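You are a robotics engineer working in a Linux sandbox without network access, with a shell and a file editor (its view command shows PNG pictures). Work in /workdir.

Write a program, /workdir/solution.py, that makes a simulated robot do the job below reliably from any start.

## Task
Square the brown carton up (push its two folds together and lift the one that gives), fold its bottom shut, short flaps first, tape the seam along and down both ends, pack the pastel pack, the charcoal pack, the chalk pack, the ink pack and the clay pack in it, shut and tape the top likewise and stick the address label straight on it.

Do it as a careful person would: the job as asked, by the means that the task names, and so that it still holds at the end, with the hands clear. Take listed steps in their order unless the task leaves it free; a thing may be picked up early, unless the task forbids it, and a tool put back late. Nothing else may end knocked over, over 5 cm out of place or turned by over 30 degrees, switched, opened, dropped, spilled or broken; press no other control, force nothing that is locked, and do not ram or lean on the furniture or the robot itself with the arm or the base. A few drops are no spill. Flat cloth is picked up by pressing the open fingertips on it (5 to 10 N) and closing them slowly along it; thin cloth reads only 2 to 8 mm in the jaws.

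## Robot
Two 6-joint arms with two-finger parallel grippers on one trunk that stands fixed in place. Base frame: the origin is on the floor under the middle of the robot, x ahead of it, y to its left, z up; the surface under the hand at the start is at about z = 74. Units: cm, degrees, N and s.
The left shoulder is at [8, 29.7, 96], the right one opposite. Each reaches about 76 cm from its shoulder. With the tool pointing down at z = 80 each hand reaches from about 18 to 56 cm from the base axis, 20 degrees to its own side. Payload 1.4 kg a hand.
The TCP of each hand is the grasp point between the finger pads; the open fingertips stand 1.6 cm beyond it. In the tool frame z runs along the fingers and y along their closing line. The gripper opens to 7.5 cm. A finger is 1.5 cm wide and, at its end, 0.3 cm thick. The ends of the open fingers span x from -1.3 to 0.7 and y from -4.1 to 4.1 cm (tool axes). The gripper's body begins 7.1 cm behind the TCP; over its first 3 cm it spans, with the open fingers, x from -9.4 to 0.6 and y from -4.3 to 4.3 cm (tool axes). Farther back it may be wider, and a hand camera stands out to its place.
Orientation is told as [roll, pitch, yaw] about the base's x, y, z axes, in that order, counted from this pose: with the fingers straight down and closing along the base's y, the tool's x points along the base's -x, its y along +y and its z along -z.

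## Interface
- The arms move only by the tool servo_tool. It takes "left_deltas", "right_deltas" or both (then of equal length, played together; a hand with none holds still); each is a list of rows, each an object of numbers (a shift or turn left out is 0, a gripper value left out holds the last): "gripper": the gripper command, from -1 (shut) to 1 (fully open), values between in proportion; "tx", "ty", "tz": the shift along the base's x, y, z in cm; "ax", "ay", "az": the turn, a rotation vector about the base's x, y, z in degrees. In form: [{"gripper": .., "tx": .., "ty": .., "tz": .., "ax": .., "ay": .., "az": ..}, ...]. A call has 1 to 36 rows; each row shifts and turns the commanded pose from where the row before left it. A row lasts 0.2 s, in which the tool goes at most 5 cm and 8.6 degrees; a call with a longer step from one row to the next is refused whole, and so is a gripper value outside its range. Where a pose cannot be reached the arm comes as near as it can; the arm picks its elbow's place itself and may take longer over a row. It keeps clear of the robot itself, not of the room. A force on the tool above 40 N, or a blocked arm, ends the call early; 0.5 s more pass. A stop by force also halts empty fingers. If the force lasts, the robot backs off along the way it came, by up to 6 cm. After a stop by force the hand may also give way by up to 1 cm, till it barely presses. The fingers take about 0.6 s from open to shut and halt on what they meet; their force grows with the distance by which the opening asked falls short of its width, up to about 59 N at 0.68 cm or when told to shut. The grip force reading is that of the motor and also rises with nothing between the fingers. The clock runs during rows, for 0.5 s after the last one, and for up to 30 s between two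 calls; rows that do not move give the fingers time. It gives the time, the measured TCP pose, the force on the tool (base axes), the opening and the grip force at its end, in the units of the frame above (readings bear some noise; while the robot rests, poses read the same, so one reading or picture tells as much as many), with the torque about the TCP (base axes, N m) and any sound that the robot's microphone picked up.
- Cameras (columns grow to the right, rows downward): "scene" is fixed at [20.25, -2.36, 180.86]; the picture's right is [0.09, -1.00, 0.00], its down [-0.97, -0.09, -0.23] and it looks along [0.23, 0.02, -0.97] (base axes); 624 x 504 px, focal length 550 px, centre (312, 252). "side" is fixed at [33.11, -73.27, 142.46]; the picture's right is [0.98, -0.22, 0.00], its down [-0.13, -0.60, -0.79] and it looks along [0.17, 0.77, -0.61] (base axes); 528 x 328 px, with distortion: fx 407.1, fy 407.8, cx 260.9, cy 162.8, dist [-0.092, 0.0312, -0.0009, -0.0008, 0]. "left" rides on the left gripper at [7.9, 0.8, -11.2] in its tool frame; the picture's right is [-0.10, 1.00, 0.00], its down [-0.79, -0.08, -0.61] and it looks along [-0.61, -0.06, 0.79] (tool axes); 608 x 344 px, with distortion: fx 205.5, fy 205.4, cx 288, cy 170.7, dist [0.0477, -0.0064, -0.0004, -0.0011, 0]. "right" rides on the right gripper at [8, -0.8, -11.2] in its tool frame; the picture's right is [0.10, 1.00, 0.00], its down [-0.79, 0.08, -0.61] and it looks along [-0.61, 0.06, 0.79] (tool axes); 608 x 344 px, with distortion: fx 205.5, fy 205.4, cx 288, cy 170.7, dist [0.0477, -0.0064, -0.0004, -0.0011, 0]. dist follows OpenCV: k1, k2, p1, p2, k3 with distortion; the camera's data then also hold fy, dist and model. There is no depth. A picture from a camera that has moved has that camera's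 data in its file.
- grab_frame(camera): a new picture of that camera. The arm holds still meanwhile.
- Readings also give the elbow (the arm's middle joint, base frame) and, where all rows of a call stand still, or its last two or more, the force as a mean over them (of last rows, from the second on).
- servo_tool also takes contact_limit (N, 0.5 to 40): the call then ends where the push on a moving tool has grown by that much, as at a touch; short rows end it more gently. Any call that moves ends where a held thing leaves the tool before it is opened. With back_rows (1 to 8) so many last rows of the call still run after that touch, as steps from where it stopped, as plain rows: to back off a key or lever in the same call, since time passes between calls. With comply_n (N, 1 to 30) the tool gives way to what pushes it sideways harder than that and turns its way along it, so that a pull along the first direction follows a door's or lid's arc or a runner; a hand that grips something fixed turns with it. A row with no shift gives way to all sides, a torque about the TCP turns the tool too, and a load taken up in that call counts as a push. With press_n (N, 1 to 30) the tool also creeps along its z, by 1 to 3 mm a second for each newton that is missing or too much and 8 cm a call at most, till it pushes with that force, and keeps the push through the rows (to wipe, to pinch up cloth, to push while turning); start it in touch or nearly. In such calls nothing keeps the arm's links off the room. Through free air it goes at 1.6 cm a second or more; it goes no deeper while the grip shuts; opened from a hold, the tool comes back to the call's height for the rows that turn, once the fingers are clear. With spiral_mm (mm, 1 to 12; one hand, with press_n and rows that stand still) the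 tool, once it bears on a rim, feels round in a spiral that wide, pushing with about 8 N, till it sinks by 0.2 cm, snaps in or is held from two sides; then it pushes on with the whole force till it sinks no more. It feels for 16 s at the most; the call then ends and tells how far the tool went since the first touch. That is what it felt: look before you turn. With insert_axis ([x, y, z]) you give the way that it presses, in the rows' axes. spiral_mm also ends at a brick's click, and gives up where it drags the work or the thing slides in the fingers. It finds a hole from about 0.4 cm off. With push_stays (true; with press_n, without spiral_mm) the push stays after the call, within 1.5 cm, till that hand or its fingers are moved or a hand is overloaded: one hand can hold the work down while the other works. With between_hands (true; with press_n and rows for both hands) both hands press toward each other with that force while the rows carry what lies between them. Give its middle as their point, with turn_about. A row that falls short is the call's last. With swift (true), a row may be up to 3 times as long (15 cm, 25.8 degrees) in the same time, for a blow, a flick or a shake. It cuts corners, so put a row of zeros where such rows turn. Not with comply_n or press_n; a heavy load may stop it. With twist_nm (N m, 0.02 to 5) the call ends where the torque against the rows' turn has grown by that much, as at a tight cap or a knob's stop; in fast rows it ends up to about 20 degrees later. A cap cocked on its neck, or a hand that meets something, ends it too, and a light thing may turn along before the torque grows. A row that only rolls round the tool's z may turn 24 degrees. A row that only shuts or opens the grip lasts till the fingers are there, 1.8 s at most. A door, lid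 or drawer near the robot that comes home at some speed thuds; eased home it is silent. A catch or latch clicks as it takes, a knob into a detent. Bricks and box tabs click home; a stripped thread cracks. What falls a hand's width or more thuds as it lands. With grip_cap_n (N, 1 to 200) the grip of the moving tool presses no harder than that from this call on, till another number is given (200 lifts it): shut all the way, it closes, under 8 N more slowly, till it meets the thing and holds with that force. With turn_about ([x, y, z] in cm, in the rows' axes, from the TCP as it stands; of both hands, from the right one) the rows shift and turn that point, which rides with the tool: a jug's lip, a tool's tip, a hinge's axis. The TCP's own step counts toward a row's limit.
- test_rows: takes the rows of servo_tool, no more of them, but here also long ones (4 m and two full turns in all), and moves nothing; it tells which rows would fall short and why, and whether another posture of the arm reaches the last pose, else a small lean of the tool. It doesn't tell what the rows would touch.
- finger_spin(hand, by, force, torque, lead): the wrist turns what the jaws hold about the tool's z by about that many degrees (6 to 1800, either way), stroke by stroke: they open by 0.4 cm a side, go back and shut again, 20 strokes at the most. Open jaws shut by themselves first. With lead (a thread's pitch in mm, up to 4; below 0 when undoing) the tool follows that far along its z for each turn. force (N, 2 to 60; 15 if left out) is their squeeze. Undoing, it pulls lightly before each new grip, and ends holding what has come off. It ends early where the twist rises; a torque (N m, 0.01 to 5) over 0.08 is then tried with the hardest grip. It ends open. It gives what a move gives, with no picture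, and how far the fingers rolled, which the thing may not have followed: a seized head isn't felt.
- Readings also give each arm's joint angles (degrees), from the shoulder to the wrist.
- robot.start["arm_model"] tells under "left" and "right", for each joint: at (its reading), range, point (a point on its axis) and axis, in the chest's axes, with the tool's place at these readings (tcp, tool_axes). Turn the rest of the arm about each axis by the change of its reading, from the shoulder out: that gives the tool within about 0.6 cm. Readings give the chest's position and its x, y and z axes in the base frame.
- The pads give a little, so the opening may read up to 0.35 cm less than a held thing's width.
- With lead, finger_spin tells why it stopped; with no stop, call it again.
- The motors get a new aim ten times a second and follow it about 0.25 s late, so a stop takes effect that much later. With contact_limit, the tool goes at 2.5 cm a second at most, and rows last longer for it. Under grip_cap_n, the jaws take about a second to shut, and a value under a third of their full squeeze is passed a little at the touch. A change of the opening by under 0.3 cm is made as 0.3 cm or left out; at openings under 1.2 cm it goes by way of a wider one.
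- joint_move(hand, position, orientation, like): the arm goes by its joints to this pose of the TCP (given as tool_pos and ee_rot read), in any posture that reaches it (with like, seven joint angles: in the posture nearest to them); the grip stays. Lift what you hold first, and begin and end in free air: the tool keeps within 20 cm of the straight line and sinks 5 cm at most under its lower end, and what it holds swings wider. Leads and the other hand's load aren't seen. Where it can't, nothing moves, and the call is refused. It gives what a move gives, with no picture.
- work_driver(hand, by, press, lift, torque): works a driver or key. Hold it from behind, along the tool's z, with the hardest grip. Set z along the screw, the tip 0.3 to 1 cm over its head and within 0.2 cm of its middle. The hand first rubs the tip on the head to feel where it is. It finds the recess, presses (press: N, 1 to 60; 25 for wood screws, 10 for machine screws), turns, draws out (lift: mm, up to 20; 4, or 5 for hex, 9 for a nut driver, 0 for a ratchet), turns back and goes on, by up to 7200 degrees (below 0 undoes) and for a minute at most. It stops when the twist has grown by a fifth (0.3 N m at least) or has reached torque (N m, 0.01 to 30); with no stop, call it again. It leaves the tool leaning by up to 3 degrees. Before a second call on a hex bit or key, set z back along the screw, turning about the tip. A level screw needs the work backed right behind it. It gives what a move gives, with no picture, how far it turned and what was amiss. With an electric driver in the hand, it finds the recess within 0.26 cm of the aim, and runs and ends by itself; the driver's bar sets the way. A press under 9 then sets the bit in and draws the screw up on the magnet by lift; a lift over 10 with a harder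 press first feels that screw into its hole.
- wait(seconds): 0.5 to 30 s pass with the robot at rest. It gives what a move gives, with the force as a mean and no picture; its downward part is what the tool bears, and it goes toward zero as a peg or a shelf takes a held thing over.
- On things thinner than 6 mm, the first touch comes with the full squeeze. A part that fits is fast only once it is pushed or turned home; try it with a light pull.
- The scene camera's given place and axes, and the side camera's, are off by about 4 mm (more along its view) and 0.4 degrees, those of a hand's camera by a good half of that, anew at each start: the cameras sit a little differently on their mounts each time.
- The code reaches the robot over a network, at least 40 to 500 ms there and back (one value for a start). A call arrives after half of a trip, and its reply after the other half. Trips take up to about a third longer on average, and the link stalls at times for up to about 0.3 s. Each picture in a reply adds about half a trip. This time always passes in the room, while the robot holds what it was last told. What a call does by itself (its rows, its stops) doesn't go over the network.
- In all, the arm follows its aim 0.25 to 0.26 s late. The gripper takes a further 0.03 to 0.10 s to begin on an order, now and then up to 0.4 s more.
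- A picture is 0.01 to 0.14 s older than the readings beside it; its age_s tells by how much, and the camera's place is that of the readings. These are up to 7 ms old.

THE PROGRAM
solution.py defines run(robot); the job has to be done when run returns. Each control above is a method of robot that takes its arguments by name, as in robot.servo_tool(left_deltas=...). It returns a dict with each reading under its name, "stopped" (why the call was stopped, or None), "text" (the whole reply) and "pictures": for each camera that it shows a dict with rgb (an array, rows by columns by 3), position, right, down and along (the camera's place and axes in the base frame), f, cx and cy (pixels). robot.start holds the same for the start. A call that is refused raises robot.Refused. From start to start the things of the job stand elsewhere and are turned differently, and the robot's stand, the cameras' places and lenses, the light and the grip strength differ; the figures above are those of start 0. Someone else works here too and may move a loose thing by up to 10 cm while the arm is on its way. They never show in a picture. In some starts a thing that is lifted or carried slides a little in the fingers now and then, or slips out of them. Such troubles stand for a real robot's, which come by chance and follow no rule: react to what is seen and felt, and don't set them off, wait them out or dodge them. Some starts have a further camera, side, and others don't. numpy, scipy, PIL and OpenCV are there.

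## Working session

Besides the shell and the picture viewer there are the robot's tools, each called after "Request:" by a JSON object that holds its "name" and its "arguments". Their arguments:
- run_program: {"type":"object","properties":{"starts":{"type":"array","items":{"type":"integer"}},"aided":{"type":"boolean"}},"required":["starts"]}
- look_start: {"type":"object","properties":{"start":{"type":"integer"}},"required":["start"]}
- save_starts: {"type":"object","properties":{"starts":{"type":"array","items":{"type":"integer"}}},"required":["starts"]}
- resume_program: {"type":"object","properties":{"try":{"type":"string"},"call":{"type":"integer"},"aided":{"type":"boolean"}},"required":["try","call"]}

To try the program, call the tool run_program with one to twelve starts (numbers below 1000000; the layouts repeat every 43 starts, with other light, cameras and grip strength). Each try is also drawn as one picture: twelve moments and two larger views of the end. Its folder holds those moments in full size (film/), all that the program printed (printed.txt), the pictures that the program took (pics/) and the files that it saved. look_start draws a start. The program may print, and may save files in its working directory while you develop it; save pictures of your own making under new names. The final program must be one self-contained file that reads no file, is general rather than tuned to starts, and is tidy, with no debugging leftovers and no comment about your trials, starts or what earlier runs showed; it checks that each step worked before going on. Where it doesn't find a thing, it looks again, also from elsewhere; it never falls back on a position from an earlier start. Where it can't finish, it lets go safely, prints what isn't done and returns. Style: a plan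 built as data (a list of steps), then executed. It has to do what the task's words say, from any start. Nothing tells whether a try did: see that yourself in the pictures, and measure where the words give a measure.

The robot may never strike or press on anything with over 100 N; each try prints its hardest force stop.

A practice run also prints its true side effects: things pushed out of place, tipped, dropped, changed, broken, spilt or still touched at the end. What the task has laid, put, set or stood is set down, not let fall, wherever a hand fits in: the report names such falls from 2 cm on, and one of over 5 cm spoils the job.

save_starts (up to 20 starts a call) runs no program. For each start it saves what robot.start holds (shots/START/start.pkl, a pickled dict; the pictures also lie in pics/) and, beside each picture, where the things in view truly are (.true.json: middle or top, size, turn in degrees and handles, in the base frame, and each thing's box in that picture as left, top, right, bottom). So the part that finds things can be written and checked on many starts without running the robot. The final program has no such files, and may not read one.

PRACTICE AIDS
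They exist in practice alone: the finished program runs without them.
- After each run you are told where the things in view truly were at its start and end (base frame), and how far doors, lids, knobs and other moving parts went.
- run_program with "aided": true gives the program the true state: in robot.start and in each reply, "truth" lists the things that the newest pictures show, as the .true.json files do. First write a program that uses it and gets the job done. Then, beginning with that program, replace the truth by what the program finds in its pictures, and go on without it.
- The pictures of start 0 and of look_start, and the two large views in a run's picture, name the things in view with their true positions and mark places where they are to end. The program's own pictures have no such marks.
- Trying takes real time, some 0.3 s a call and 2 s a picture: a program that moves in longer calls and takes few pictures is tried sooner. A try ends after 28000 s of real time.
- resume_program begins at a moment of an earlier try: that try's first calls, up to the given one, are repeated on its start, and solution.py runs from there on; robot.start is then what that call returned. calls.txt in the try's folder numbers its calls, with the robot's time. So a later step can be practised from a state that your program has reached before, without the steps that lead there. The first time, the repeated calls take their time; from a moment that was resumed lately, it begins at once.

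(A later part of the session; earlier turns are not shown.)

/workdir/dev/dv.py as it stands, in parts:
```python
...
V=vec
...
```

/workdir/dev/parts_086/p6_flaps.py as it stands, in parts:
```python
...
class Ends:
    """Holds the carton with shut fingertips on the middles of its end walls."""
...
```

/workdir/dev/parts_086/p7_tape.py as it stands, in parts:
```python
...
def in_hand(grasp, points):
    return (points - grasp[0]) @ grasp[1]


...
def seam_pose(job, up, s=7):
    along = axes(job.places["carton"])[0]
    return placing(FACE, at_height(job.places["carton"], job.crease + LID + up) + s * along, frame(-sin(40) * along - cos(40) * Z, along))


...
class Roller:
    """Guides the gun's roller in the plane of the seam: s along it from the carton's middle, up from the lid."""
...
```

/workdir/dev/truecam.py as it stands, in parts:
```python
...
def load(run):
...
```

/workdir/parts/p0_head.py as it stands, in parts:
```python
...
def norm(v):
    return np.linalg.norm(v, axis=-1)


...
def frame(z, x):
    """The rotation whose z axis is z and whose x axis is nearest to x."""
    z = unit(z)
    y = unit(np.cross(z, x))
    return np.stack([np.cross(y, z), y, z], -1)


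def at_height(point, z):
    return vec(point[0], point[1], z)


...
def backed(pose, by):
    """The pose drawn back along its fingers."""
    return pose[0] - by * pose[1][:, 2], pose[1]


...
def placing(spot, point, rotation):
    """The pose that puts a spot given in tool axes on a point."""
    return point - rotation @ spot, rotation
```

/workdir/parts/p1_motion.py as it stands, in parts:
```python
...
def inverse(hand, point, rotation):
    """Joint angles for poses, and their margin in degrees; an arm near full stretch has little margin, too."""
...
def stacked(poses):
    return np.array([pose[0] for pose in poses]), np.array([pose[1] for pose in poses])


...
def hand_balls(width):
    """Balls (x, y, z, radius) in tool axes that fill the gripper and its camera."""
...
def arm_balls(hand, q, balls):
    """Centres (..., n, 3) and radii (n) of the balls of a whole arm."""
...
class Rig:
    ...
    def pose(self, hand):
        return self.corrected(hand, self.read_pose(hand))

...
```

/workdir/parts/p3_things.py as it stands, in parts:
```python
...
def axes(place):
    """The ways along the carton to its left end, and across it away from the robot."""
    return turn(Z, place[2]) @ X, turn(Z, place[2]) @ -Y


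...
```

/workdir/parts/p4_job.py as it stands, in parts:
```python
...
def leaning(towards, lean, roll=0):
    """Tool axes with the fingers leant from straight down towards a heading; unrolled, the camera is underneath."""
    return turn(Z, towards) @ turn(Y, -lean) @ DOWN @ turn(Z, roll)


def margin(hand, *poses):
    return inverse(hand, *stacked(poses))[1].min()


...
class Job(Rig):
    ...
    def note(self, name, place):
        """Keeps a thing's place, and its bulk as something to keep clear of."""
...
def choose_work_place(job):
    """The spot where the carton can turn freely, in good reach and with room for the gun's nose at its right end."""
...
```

```bash
cd /workdir/dev; export OMP_NUM_THREADS=1; cat > t_x.py <<'E'
from dv import *
def P(hand,far,place,crease,ang,lam,opt,s=8.7,r=5):
    along,across=axes(place); end=SIDE[hand]*along; out=far*across; rad=cos(ang)*Z-sin(ang)*out
    return placing(TIP,at_height(place,crease)+HALF_SHORT*out+r*rad+(s-1)*end,frame(-sin(lam)*end-cos(lam)*rad,opt*(cos(lam)*end-sin(lam)*rad)))
for yaw in (105,90):
 for hand in SIDE:
  for far in (1,-1):
    for opt in (1,-1):
        out=[]
        for lam in (45,55,65,75,85,95,105):
            m=99;tr=0;j5=99
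            for x,y in ((39.5,0),(41,-2),(43.5,2),(40.5,2)):
                for cr in (91.3,84.3):
                    q,mm=inverse(hand,*stacked([P(hand,far,V(x,y,yaw),cr,a,lam,opt) for a in range(0,86,5)]+[backed(P(hand,far,V(x,y,yaw),cr,a,lam,opt),6) for a in (40,0)])); m=min(m,mm.min()); tr=max(tr,np.abs(np.diff(q[:-2],axis=0)).max())
            out.append('%d:%d/%d'%(lam,m,tr))
        print(yaw,hand,'far' if far>0 else 'near','camdown' if opt>0 else 'camup',' '.join(out))
E
python3 t_x.py
```

```text
105 left far camdown 45:-33/13 55:-37/12 65:-38/10 75:-36/8 85:-32/4 95:-59/6 105:-105/21
105 left far camup 45:-34/11 55:-31/8 65:-25/6 75:-29/4 85:-50/4 95:-60/355 105:-85/355
105 left near camdown 45:-59/15 55:-44/20 65:-21/21 75:0/18 85:-16/6 95:-67/5 105:-100/4
105 left near camup 45:-33/9 55:-31/15 65:-60/356 75:-61/355 85:-61/355 95:-75/4 105:-91/4
105 right far camdown 45:-19/22 55:-19/17 65:-26/20 75:-46/20 85:-61/354 95:-141/7 105:-128/4
105 right far camup 45:-15/17 55:-18/14 65:-24/13 75:-34/21 85:-61/21 95:-123/3 105:-121/8
105 right near camdown 45:-63/17 55:-63/16 65:-63/14 75:-64/11 85:-64/9 95:-140/355 105:-126/20
105 right near camup 45:-63/12 55:-63/10 65:-62/6 75:-48/4 85:-40/4 95:-160/20 105:-130/19
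90 left far camdown 45:-29/13 55:-28/11 65:-25/10 75:-20/8 85:-44/6 95:-148/18 105:-146/9
90 left far camup 45:-20/10 55:-14/9 65:-8/8 75:-2/7 85:-29/5 95:-119/355 105:-120/10
90 left near camdown 45:-62/15 55:-61/12 65:-61/11 75:-50/16 85:-31/17 95:-143/4 105:-126/4
90 left near camup 45:-55/7 55:-44/6 65:-36/7 75:-28/12 85:-61/355 95:-148/4 105:-120/5
90 right far camdown 45:-29/13 55:-28/11 65:-25/10 75:-20/8 85:-43/6 95:-147/18 105:-146/9
90 right far camup 45:-20/10 55:-14/9 65:-8/8 75:-2/7 85:-29/5 95:-117/355 105:-119/10
90 right near camdown 45:-62/15 55:-61/14 65:-59/11 75:-44/16 85:-27/17 95:-141/4 105:-124/4
90 right near camup 45:-58/8 55:-44/6 65:-35/7 75:-23/12 85:-61/355 95:-146/4 105:-118/5
```

```bash
cd /workdir/dev; export OMP_NUM_THREADS=1; cat >> t_x.py <<'E'
print('----')
for yaw in (105,115,125,135,145):
  for hand in ('left',):
   for far in (1,-1):
    for opt in (1,-1):
        out=[]
        for lam in (35,45,55,65,75,85):
            m=99
            for x,y in ((39.5,0),(41,-2),(43.5,2),(40.5,2)):
                for cr in (91.3,84.3):
                    q,mm=inverse(hand,*stacked([P(hand,far,V(x,y,yaw),cr,a,lam,opt) for a in range(0,81,5)]+[backed(P(hand,far,V(x,y,yaw),cr,a,lam,opt),3.5) for a in (40,0)]))
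                    if mm.min()<m: m=mm.min(); qq=q[mm.argmin()]; j=np.minimum(qq-JOINT_LOW,JOINT_HIGH-qq).argmin()+1
            out.append('%d:%d(J%d)'%(lam,m,j))
        print(yaw,hand,'far' if far>0 else 'near','camdown' if opt>0 else 'camup',' '.join(out))
E
python3 t_x.py | sed -n '/----/,$p'
```

```text
----
105 left far camdown 35:-15(J4) 45:-24(J4) 55:-29(J4) 65:-31(J4) 75:-31(J4) 85:-29(J4)
105 left far camup 35:-26(J4) 45:-27(J4) 55:-24(J4) 65:-20(J4) 75:-29(J6) 85:-50(J6)
105 left near camdown 35:-55(J4) 45:-51(J4) 55:-32(J4) 65:-1(J4) 75:3(J5) 85:-13(J4)
105 left near camup 35:-37(J4) 45:-27(J4) 55:-31(J6) 65:-60(J6) 75:-61(J6) 85:-61(J6)
115 left far camdown 35:-8(J4) 45:-20(J4) 55:-30(J4) 65:-36(J4) 75:-39(J4) 85:-39(J4)
115 left far camup 35:-29(J4) 45:-34(J4) 55:-34(J4) 65:-32(J4) 75:-40(J6) 85:-54(J6)
115 left near camdown 35:-41(J4) 45:-21(J4) 55:3(J5) 65:5(J5) 75:-9(J4) 85:-25(J4)
115 left near camup 35:-40(J6) 45:-44(J6) 55:-61(J6) 65:-61(J6) 75:-61(J6) 85:-61(J6)
125 left far camdown 35:2(J4) 45:-12(J4) 55:-25(J4) 65:-36(J4) 75:-44(J4) 85:-47(J4)
125 left far camup 35:-30(J6) 45:-35(J4) 55:-41(J4) 65:-42(J4) 75:-48(J6) 85:-57(J6)
125 left near camdown 35:-11(J4) 45:5(J5) 55:8(J5) 65:-5(J4) 75:-22(J4) 85:-36(J4)
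125 left near camup 35:-57(J6) 45:-61(J6) 55:-61(J6) 65:-61(J6) 75:-61(J6) 85:-69(J4)
135 left far camdown 35:14(J5) 45:0(J4) 55:-16(J4) 65:-30(J4) 75:-41(J4) 85:-50(J4)
135 left far camup 35:-44(J6) 45:-45(J6) 55:-47(J6) 65:-50(J6) 75:-55(J6) 85:-59(J6)
135 left near camdown 35:6(J5) 45:11(J5) 55:-2(J4) 65:-19(J4) 75:-33(J4) 85:-44(J4)
135 left near camup 35:-60(J6) 45:-60(J6) 55:-60(J6) 65:-60(J6) 75:-61(J6) 85:-67(J4)
145 left far camdown 35:6(J5) 45:11(J5) 55:-2(J4) 65:-19(J4) 75:-33(J4) 85:-46(J4)
145 left far camup 35:-59(J6) 45:-59(J6) 55:-59(J6) 65:-60(J6) 75:-60(J6) 85:-65(J4)
145 left near camdown 35:13(J5) 45:0(J4) 55:-15(J4) 65:-29(J4) 75:-40(J4) 85:-50(J4)
145 left near camup 35:-45(J6) 45:-46(J6) 55:-48(J6) 65:-51(J6) 75:-55(J6) 85:-59(J6)
```

```bash
cd /workdir/runs; grep -h " long \| bent" 086_start14/log.txt | cut -c1-150 | tail -12; echo; grep -h " short " 086_start14/log.txt | cut -c1-150 | awk 'NR%2==1'; echo;  grep -h " short right" 086_start10/log.txt | cut -c1-150 | awk 'NR%2==1'
```

```text
[142 t244] bent | c [41.1 -1.2 86.7] yaw 106 shear 92 lb164 rb92
===== 6 fold the bottom's long flaps
[151 t261] long 20 [23.7 16.5] [8.3 9.1] | c [41.4 -1.2 86.6] yaw 114 shear 87 bb25 fb15 lb97 rb92
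[153 t262] long 28 [34.9 21.5] [ 8.2 10.6] | c [41.4 -1.2 86.6] yaw 115 shear 88 bb31 fb18 lb97 rb92
[155 t264] long 36 [37.8 27.3] [ 8.7 12.4] | c [41.5 -1.  86.6] yaw 115 shear 88 bb33 fb24 lb97 rb92
[157 t265] long 41 [41.5 31.6] [ 9.3 13. ] | c [41.4 -1.  86.6] yaw 115 shear 88 bb34 fb28 lb97 rb92
[159 t266] long 45 [51.1 46. ] [ 9.3 13. ] | c [41.  -1.2 86.6] yaw 116 shear 92 bb39 fb47 lb97 rb92
[161 t268] long 57 [61.  58.4] [ 9.4 13. ] | c [40.1 -2.  86.6] yaw 122 shear 92 bb46 fb77 ft3 lb97 rb92
[163 t269] long 68 [70.1 84.3] [ 9.9 11.7] | c [39.8 -2.2 86.6] yaw 123 shear 92 bb50 fb86 ft4 lb97 rb92
[165 t271] long 85 [79.2 90. ] [11.3 11.9] | c [39.4 -2.5 86.6] yaw 123 shear 92 bb46 fb90 ft8 lb97 rb92
[167 t272] long 90 [87.9 91.4] [12.3 12.4] | c [38.8 -2.9 86.6] yaw 123 shear 92 bb34 bt-9 fb90 lb97 rb92
[170 t279] bent | c [38.6 -3.  86.6] yaw 123 shear 92 bb33 bt-9 fb90 lb97 rb92

===== 5 fold the bottom's short flaps
[95 t189] short right 35 36 5.3 6.8 5.6 0.4 | c [41.2 -1.7 86.6] yaw 107 shear 88 rb39
[99 t192] short right 62 70 5.1 7.4 5.9 -0.0 | c [41.2 -1.8 86.6] yaw 106 shear 88 rb75
[103 t197] short right 105 125 6.2 6.1 6.3 -1.6 | c [41.2 -1.8 86.6] yaw 106 shear 88 rb127
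[107 t200] short right 152 156 5.9 3.9 6.2 0.5 | c [41.2 -1.8 86.6] yaw 106 shear 88 rb156
[124 t227] short left 33 27 4.7 7.1 5.3 -0.2 | c [41.1 -2.2 86.7] yaw 104 shear 87 lb14 rb92
[128 t229] short left 42 41 5.0 9.9 5.9 -0.3 | c [41.1 -2.2 86.7] yaw 104 shear 87 lb30 rb92
[132 t232] short left 59 58 5.1 11.0 6.3 -0.3 | c [41.2 -2.2 86.7] yaw 104 shear 88 lb50 rb92
[136 t236] short left 82 97 5.2 11.0 6.7 -0.6 | c [41.2 -2.2 86.7] yaw 104 shear 88 lb101 rb92
[140 t240] short left 152 165 6.7 5.6 6.8 0.1 | c [41.  -1.3 86.7] yaw 105 shear 92 lb164 rb92

[97 t204] short right 30 26 6.0 5.5 5.8 0.4 | c [42.2  0.8 86.6] yaw 104 shear 87 rb12
[101 t207] short right 43 42 4.7 7.8 5.9 -0.0 | c [42.3  1.  86.6] yaw 104 shear 86 lb3 rb22
[105 t211] short right 64 70 5.4 9.1 6.5 0.0 | c [42.3  1.  86.6] yaw 104 shear 86 bb-3 lb3 rb58
[109 t214] short right 85 77 5.4 10.4 6.7 -0.2 | c [42.3  1.  86.6] yaw 104 shear 86 bb-5 lb3 rb70
[113 t217] short right 88 79 5.5 11.0 6.9 -0.2 | c [42.3  1.  86.6] yaw 104 shear 86 bb-5 lb3 rb73
[117 t220] short right 91 81 5.5 11.0 7.0 -0.3 | c [42.3  1.  86.6] yaw 104 shear 86 bb-5 lb3 rb76
[121 t223] short right 92 82 5.5 11.0 7.0 -0.3 | c [42.4  1.2 86.6] yaw 104 shear 86 bb-5 lb3 rb77
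[125 t225] short right 93 83 5.5 11.0 7.0 -0.3 | c [42.4  1.2 86.6] yaw 104 shear 87 bb-5 lb3 rb78
[129 t228] short right 93 84 5.5 11.0 7.0 -0.3 | c [42.4  1.2 86.6] yaw 104 shear 87 bb-4 lb3 rb79
[133 t231] short right 96 126 6.7 11.0 7.0 -0.9 | c [42.5  1.2 86.6] yaw 104 shear 87 lb3 rb139
[137 t234] short right 150 149 6.6 8.4 6.4 0.1 | c [42.8  0.2 86.6] yaw 105 shear 84 rb161
```

```bash
cd /workdir/dev; export OMP_NUM_THREADS=1; grep -h "roller\|seam\|!!" ../runs/086_start14/log.txt | cut -c1-140 | tail -22; cat > t_x.py <<'E'
from dv import *
class J: pass
res=[]
for s0 in (0,-3,-6):
 for hd in (90,105,120,135,150):
  for lean in (40,48,55,62):
   for roll in (0,45,-45,-95,95):
    m=99;g=99;gg=99
    for x,y in ((39.5,0),(41,-2),(43.5,2),(40.5,2)):
      for cr in (91.3,84.3):
        j=J(); j.places={'carton':V(x,y,145)}; j.crease=cr; r=Roller(j); along,across=axes(j.places['carton'])
        R=[r.aim(*a) for a in ((6,1.2,48,0,-5),(7,1.2,38,0,-5),(10,1.2,38,0,-5),(13,1.2,38,0,-5),(13,0,38,-10),(13,-5.5,38,-10),(13,-5.5,55,-7),(15,-5,57))]
        qr=inverse('right',*stacked(R))[0]; cr_,rr=arm_balls('right',qr,hand_balls(2.2)); cg,rg=arm_balls('right',qr,np.c_[in_hand(REVERSED,GUN_BALLS[:,:3]),GUN_BALLS[:,3]])
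        L=[placing(TIP,at_height(j.places['carton'],cr+LID+.4+up)+4*across+s0*along,leaning(145+hd,lean,roll)) for up in (0,3)]
        ql,ml=inverse('left',*stacked(L)); cl,rl=arm_balls('left',ql,hand_balls(0)); m=min(m,ml.min()); cl=cl.reshape(-1,3); rl=np.tile(rl,2)
        g=min(g,(norm(cr_[:,:,None]-cl)-rr[:,None]-rl).min()); gg=min(gg,(norm(cg[:,8:,None]-cl)-rg[8:,None]-rl).min())
    res.append((min(m/2,g,gg+2),s0,hd,lean,roll,m,g,gg))
for r in sorted(res)[::-1][:10]+[r for r in res if r[1:5]==(0,120,55,-95)]: print(np.round(r,1))
E
python3 t_x.py
```

```text
[219 t357] roller [-11.5  -2.1  70.    5.    3. ] [-11.   -2.8   0.6] | true [-12.2  -5.1  -1.6  69.9] F [ 3.4 -3.4 -6.3]
[221 t359] roller [-11.5  -0.9  70.    5.    3. ] [-10.8  -1.7   0.3] | true [-12.   -4.   -1.8  69.9] F [ 2.2 -2.7 -7. ]
[223 t360] roller [-11.5   0.3  70.    3.5   3. ] [-10.9  -0.2   0.3] | true [-12.   -2.5  -1.8  69.9] F [ 2.3 -1.7 -5.8]
[225 t361] roller [-11.5   1.5  70.    3.5   3. ] [-10.9   1.    0.2] | true [-12.   -1.2  -1.9  69.6] F [ 1.6 -2.7 -7. ]
[227 t363] roller [-11.5   2.7  70.    3.5   3. ] [-10.3   2.8   0.6] | true [-11.2   0.7  -1.   70.1] F [ 0.3 -0.4 -4.6]
[229 t366] roller [-9.3  1.2 68.   0.  -5. ] [-8.8  3.   0.3] | true [-9.9  1.1 -1.1 66.5] F [1.4 0.9 6.2]
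[231 t367] roller [-7.5  1.2 66.   0.5 -5. ] [-8.   3.   0.2] | true [-9.6  1.1 -1.3 62.7] F [3.2 1.7 5.9]
[233 t369] roller [-5.8  1.2 66.   0.5 -5. ] [-6.6  2.9  0.1] | true [-8.2  1.1 -1.4 62. ] F [3.8 1.3 5.1]
[235 t370] roller [-4.   1.2 66.   0.5 -5. ] [-5.1  2.9  0. ] | true [-6.8  1.1 -1.6 61.4] F [2.4 1.3 5. ]
[239 t378] roller [-1.   1.2 62.   0.5 -5. ] [-1.3  2.8 -0.5] | true [-3.1  1.  -1.9 58.9] F [2.1 0.8 5. ]
[241 t381] roller [ 2.5  1.2 55.   0.5 -5. ] [ 2.1  2.5 -1.1] | true [-0.2  1.1 -2.3 51.2] F [ 0.1 -1.5  4. ]
[243 t383] roller [ 6.   1.2 48.   0.5 -5. ] [ 4.9  2.1 -1.5] | true [ 2.5  1.  -2.5 42.4] F [ 1.1 -1.7  2.3]
[248 t394] roller [ 7.   1.2 38.   0.  -5. ] [ 5.7  1.5 -1.3] | true [ 3.2  1.  -1.8 31.4] F [ 0.8 -3.5  2.2]
[250 t396] roller [ 7.8  1.2 38.   0.  -5. ] [ 6.1  1.5 -0.7] | true [ 3.5  1.  -1.3 30.9] F [-0.1 -4.8  0.5]
[252 t397] roller [ 8.6  1.2 38.   0.  -5. ] [ 7.2  1.5 -0. ] | true [ 4.7  0.8 -0.5 31.6] F [ 0.6 -3.7  0.1]
[254 t398] roller [ 9.4  1.2 38.   0.  -5. ] [ 7.5  1.5 -0.3] | true [ 4.8  0.9 -0.7 31.4] F [ 1.  -8.1  0.6]
[256 t399] roller [10.2  1.2 38.   0.  -5. ] [ 8.   1.5 -0.8] | true [ 5.4  1.  -1.2 30.9] F [  1.1 -10.   -0.3]
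[258 t401] roller [11.   1.2 38.   0.  -5. ] [ 8.8  1.5 -0.7] | true [ 6.2  1.  -1.  30.9] F [ -1.8 -11.    0.5]
[260 t402] roller [11.8  1.2 38.   0.  -5. ] [ 9.2  1.5 -0.8] | true [ 6.6  1.1 -1.4 30.8] F [ -2.  -14.8  -0.6]
   !! [261] ['right hand out of reach, approached as far as the arm can: row 1 (row 1: the arm would meet the other arm; short by 0.5 cm and
    tape_down_second_end(job, roller)
    s, up = roller.go((goal, 1.2, 38, 0, -5))
[  2.8   0.  135.   62.  -45.   31.3   2.9   0.8]
[  2.8   0.  120.   62.  -95.   14.4   2.8   0.8]
[  2.5  -3.  120.   62.  -95.    8.7   2.5   0.7]
[  2.5   0.  135.   55.  -45.   26.3   2.7   0.5]
[  2.4   0.  120.   55.  -95.   12.2   2.5   0.4]
[  2.3   0.  120.   62.    0.   21.7   2.7   0.3]
[  2.3  -3.  135.   62.    0.   30.7   2.5   0.3]
[  2.3   0.  120.   62.  -45.   15.4   2.5   0.3]
[  2.3  -3.  120.   55.  -95.    6.3   2.3   0.4]
[  2.2   0.  135.   48.  -45.   21.4   2.4   0.2]
[  2.4   0.  120.   55.  -95.   12.2   2.5   0.4]
```

```bash
cd /workdir/dev; export OMP_NUM_THREADS=1; cat > t_x.py <<'E'
from dv import *
class J: pass
names=['elbow','f1','f2','f3','wrist','root','motor','upper']+['fin%d'%i for i in range(16)]+['body%d'%i for i in range(9)]+['back','br1','br2','cam']+['roll','n1','n2','n3','h1','h2','h3','h4']
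for s0,hd,lean,roll in ((0,120,55,-95),(0,135,62,-45),(-3,135,62,0)):
  for cr in (91.3,84.3):
    j=J(); j.places={'carton':V(40.5,0,145)}; j.crease=cr; r=Roller(j); along,across=axes(j.places['carton'])
    steps=((4,1.2,48,0,-5),(7,1.2,38,0,-5),(10,1.2,38,0,-5),(13,1.2,38,0,-5),(13,-5.5,38,-10),(13,-5.5,55,-7),(15,-5,57))
    R=[r.aim(*a) for a in steps]
    qr=inverse('right',*stacked(R))[0]; c,rr=arm_balls('right',qr,np.vstack([hand_balls(2.2),np.c_[in_hand(REVERSED,GUN_BALLS[:,:3]),GUN_BALLS[:,3]]]))
    L=placing(TIP,at_height(j.places['carton'],cr+LID+.4)+4*across+s0*along,leaning(145+hd,lean,roll))
    ql,ml=inverse('left',*L); cl,rl=arm_balls('left',ql,hand_balls(0))
    D=norm(c[:,:,None]-cl)-rr[:,None]-rl
    print(s0,hd,lean,roll,cr,' '.join('%s-%s %.1f'%(names[np.unravel_index(d.argmin(),d.shape)[0]],names[np.unravel_index(d.argmin(),d.shape)[1]],d.min()) for d in D))
print(cl[[0,4,5,-1]].round(),ql.round()); print(np.array([p[0] for p in R]).round(),qr.round())
E
python3 t_x.py; cd ..; ls runs/086_start14/film
```

```text
0 120 55 -95 91.3 n2-fin1 3.9 roll-cam 1.8 roll-cam 2.0 roll-cam 3.2 h1-upper 5.1 roll-cam 5.2 roll-cam 1.6
0 120 55 -95 84.3 n2-fin1 3.9 roll-cam 1.9 roll-cam 2.1 h1-upper 2.6 roll-cam 5.9 roll-cam 5.2 roll-cam 1.5
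0 135 62 -45 91.3 roll-body0 2.3 roll-body0 3.4 roll-body0 5.2 h1-upper 3.7 roll-body0 6.2 roll-body0 4.2 roll-cam 4.6
0 135 62 -45 84.3 roll-body0 2.4 roll-body0 3.4 h1-upper 4.2 h1-upper 2.4 roll-body0 6.3 roll-body0 4.2 roll-cam 4.5
-3 135 62 0 91.3 roll-body6 0.1 roll-body3 3.3 h1-f1 4.9 h1-upper 3.3 roll-body3 5.6 roll-body6 3.0 h1-f1 4.1
-3 135 62 0 84.3 roll-body6 0.2 roll-body3 3.4 h1-upper 3.7 h1-upper 1.9 roll-body3 5.7 roll-body6 3.1 roll-body0 5.6
[[ 20.  24. 119.]
 [ 38.  17. 103.]
 [ 43.  15.  98.]
 [ 42.  17.  84.]] [ 22.  29. 114.  -8.  41. -37.]
[[ 29.   8. 100.]
 [ 25.  12.  99.]
 [ 22.  14.  99.]
 [ 20.  16.  99.]
 [ 24.  10.  94.]
 [ 27.   8.  97.]
 [ 23.  14.  99.]] [[ 73.   3. 123. -12. 122. -30.]
 [ 83.  12. 122. -20. 134. -35.]
 [ 87.  15. 117. -17. 138. -33.]
 [ 91.  18. 112. -14. 141. -31.]
 [ 88.  26. 119. -21. 155. -44.]
 [ 79.  12. 123. -15. 138. -29.]
 [ 83.  11. 120. -17. 130. -19.]]
00_0s.png
01_65s.png
02_108s.png
03_191s.png
04_228s.png
05_241s.png
06_264s.png
07_272s.png
08_302s.png
09_327s.png
10_340s.png
11_404s.png
```

```bash
cd /workdir/dev; export OMP_NUM_THREADS=1; cat > t_x.py <<'E'
from dv import *
class J: pass
for YAW in (145,138):
  cases=[]
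  for x,y in ((39.5,0),(41,-2),(43.5,1),(40.5,1.5)):
    for cr in (91.3,84.3):
        j=J(); j.places={'carton':V(x,y,YAW)}; j.crease=cr; r=Roller(j)
        R=[r.aim(*a) for a in ((5,1.2,48,0,-5),(7,1.2,38,0,-5),(10,1.2,38,0,-5),(13,1.2,38,0,-5),(13,0,38,-10),(13,-5.5,38,-10),(13,-5.5,55,-7),(14.5,-5,57))]
        qr,mr=inverse('right',*stacked(R)); m0=inverse('right',*stacked([r.aim(*a) for a in ((-17.5,-2.5,70),(-12.6,-6,70,7),(-12,3,70,3))]))[1].min()
        cases.append((j,arm_balls('right',qr,hand_balls(2.2)),arm_balls('right',qr,np.c_[in_hand(REVERSED,GUN_BALLS[:,:3]),GUN_BALLS[:,3]]),mr.min(),m0))
  print(YAW,'right margins',np.round([c[3:] for c in cases]).T.tolist())
  res=[]
  for s0 in (0,-3,-6,-9):
   for b in (1.5,3.5):
    for hd in range(230,330,12):
     for lean in (30,40,50,60,68):
      for roll in (0,45,-45,-70,-95,70,95):
        m=99;g=99;gg=99;gu=99
        for j,(cr_,rr),(cg,rg),_,_ in cases:
            along,across=axes(j.places['carton'])
            L=placing(TIP,at_height(j.places['carton'],j.crease+LID+.4)+b*across+s0*along,leaning(hd,lean,roll))
            ql,ml=inverse('left',*L); m=min(m,ml)
            if m<6: break
            cl,rl=arm_balls('left',ql,hand_balls(0))
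            g=min(g,(norm(cr_[:,:,None]-cl)-rr[:,None]-rl).min()); D=norm(cg[:,8:,None]-cl)-rg[8:,None]-rl; gu=min(gu,D[...,7].min()); gg=min(gg,np.delete(D,7,-1).min())
            if (cl[8:,2]-rl[8:]).min()<j.crease+.3: m=0
        if m>=6: res.append((min(m/2,g,gg+1,gu+3),s0,b,hd,lean,roll,m,g,gg,gu))
  for r in sorted(res)[::-1][:7]: print(np.round(r,1))
E
python3 t_x.py
```

```text
145 right margins [[22.0, 22.0, 24.0, 24.0, 27.0, 27.0, 23.0, 23.0], [26.0, 39.0, 26.0, 38.0, 20.0, 31.0, 24.0, 36.0]]
[  3.4   0.    3.5 266.   68.  -70.   20.9   3.4   3.5   1.4]
[  3.3  -3.    3.5 278.   68.  -70.   28.9   3.3   2.4   1.1]
[  3.1   0.    3.5 266.   60.  -70.   17.8   3.1   3.    1. ]
[  3.1  -3.    3.5 266.   68.  -70.   15.1   3.1   3.4   1.3]
[  3.1   0.    3.5 266.   60.  -45.   19.2   3.1   2.7   0.9]
[  3.   -3.    3.5 266.   60.  -95.   12.1   3.    2.1   1.3]
[  3.    0.    1.5 266.   68.  -70.   22.5   3.    2.8   0.9]
138 right margins [[17.0, 17.0, 19.0, 19.0, 22.0, 22.0, 18.0, 18.0], [28.0, 41.0, 28.0, 41.0, 22.0, 34.0, 26.0, 38.0]]
[  0.1   0.    3.5 278.   68.  -70.   28.1   0.1   0.6  -2.1]
[ -0.1   0.    3.5 278.   60.  -70.   29.8  -0.1  -0.9  -2.2]
[ -0.2   0.    3.5 278.   60.  -45.   30.6  -0.2   0.6  -2. ]
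[ -0.3   0.    1.5 278.   68.  -70.   29.7  -0.3  -0.7  -2.4]
[ -0.4  -3.    3.5 278.   68.  -70.   29.3  -0.4   0.   -2.7]
[ -0.4   0.    3.5 266.   68.  -70.   20.2  -0.4   0.2  -2.3]
[ -0.4   0.    3.5 290.   60.  -45.   40.7  -0.4  -0.4  -1.2]
```

```bash
cd /workdir/dev; export OMP_NUM_THREADS=1; sed -i 's/for YAW in (145,138)/for YAW in (152,158)/; s/\[::-1\]\[:7\]/[::-1][:5]/' t_x.py; cat >> t_x.py <<'E'
for YAW in (145,152,158):
    o=[]
    for x,y in ((39.5,0),(41,-2),(43.5,1),(40.5,1.5)):
      for cr in (91.3,84.3):
        j=J(); j.places={'carton':V(x,y,YAW)}; j.crease=cr; e=Ends(j,50,10,5); p=j.places['carton']
        o.append((margin('left',*[seam_pose(j,*a) for a in ((8,7),(0,7),(3,9),(4,15))]),*[margin(h,*[e.pose(h,p,cr-3.5+u,10,o_) for u,o_ in ((0,0),(0,2.5),(3,3))]) for h in SIDE]))
    print(YAW,np.round(o).T.tolist())
L=pickle.load(open('layouts.pkl','rb'))
for YAW in (145,152,158):
    o=[]
    for n in L:
        g=Job.__new__(Job); g.solids=dict(L[n][1]); g.places={}; g.front=L[n][0]
        for k,p in L[n][2].items(): g.note(k,p)
        import dv; dv.TAPING_YAW=YAW; w=choose_work_place(g); o.append(g.gap(on((*w,YAW),[(s,0,5) for s in(-14,-17)],TABLE),'carton','gun',*PACKS))
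    print(YAW,np.sort(o)[:10].round(1))
E
python3 t_x.py
```

```text
152 right margins [[27.0, 27.0, 29.0, 29.0, 33.0, 33.0, 28.0, 28.0], [24.0, 36.0, 23.0, 35.0, 17.0, 28.0, 21.0, 33.0]]
[  6.6  -3.    3.5 266.   68.  -70.   15.4   6.6   6.9   5.4]
[  6.2  -3.    3.5 266.   60.  -45.   13.6   6.2   5.4   4.6]
[  6.2  -3.    1.5 266.   68.  -70.   18.    6.2   5.3   4.8]
[  6.2  -9.    3.5 278.   68.  -70.   16.5   6.2   5.9   5.1]
[  6.2  -6.    3.5 278.   60.  -45.   19.    6.3   5.2   4.4]
158 right margins [[31.0, 31.0, 34.0, 30.0, 38.0, 37.0, 33.0, 33.0], [21.0, 33.0, 20.0, 31.0, 14.0, 24.0, 19.0, 30.0]]
[  8.3  -9.    3.5 278.   68.  -70.   16.6   9.1   7.3   8.8]
[  7.9  -3.    3.5 266.   68.  -70.   15.9   9.4   7.4   9. ]
[  7.6  -6.    3.5 278.   68.  -70.   23.7   9.6   6.6   8.7]
[  7.6  -9.    3.5 290.   60.  -45.   22.5   9.    6.6   7.8]
[  7.5  -6.    3.5 278.   60.  -45.   19.4   9.2   6.5   8.1]
145 [[40.0, 32.0, 35.0, 36.0, 36.0, 35.0, 40.0, 31.0], [18.0, 10.0, 23.0, 15.0, 23.0, 15.0, 18.0, 9.0], [12.0, 17.0, 9.0, 14.0, 3.0, 7.0, 10.0, 15.0]]
152 [[38.0, 34.0, 34.0, 39.0, 35.0, 37.0, 39.0, 33.0], [19.0, 10.0, 24.0, 16.0, 23.0, 16.0, 19.0, 10.0], [10.0, 15.0, 6.0, 11.0, 0.0, 5.0, 7.0, 12.0]]
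158 [[37.0, 38.0, 32.0, 43.0, 34.0, 40.0, 38.0, 36.0], [20.0, 12.0, 25.0, 17.0, 24.0, 16.0, 19.0, 11.0], [8.0, 13.0, 5.0, 10.0, -2.0, 3.0, 5.0, 10.0]]
145 [3.  5.5 5.5 5.5 5.5 5.8 6.5 7.1 7.2 7.9]
152 [2.9 5.1 6.4 7.  7.  7.  7.  7.2 7.4 7.8]
158 [4.3 4.4 6.  6.7 7.4 7.8 8.  8.2 8.3 8.5]
```

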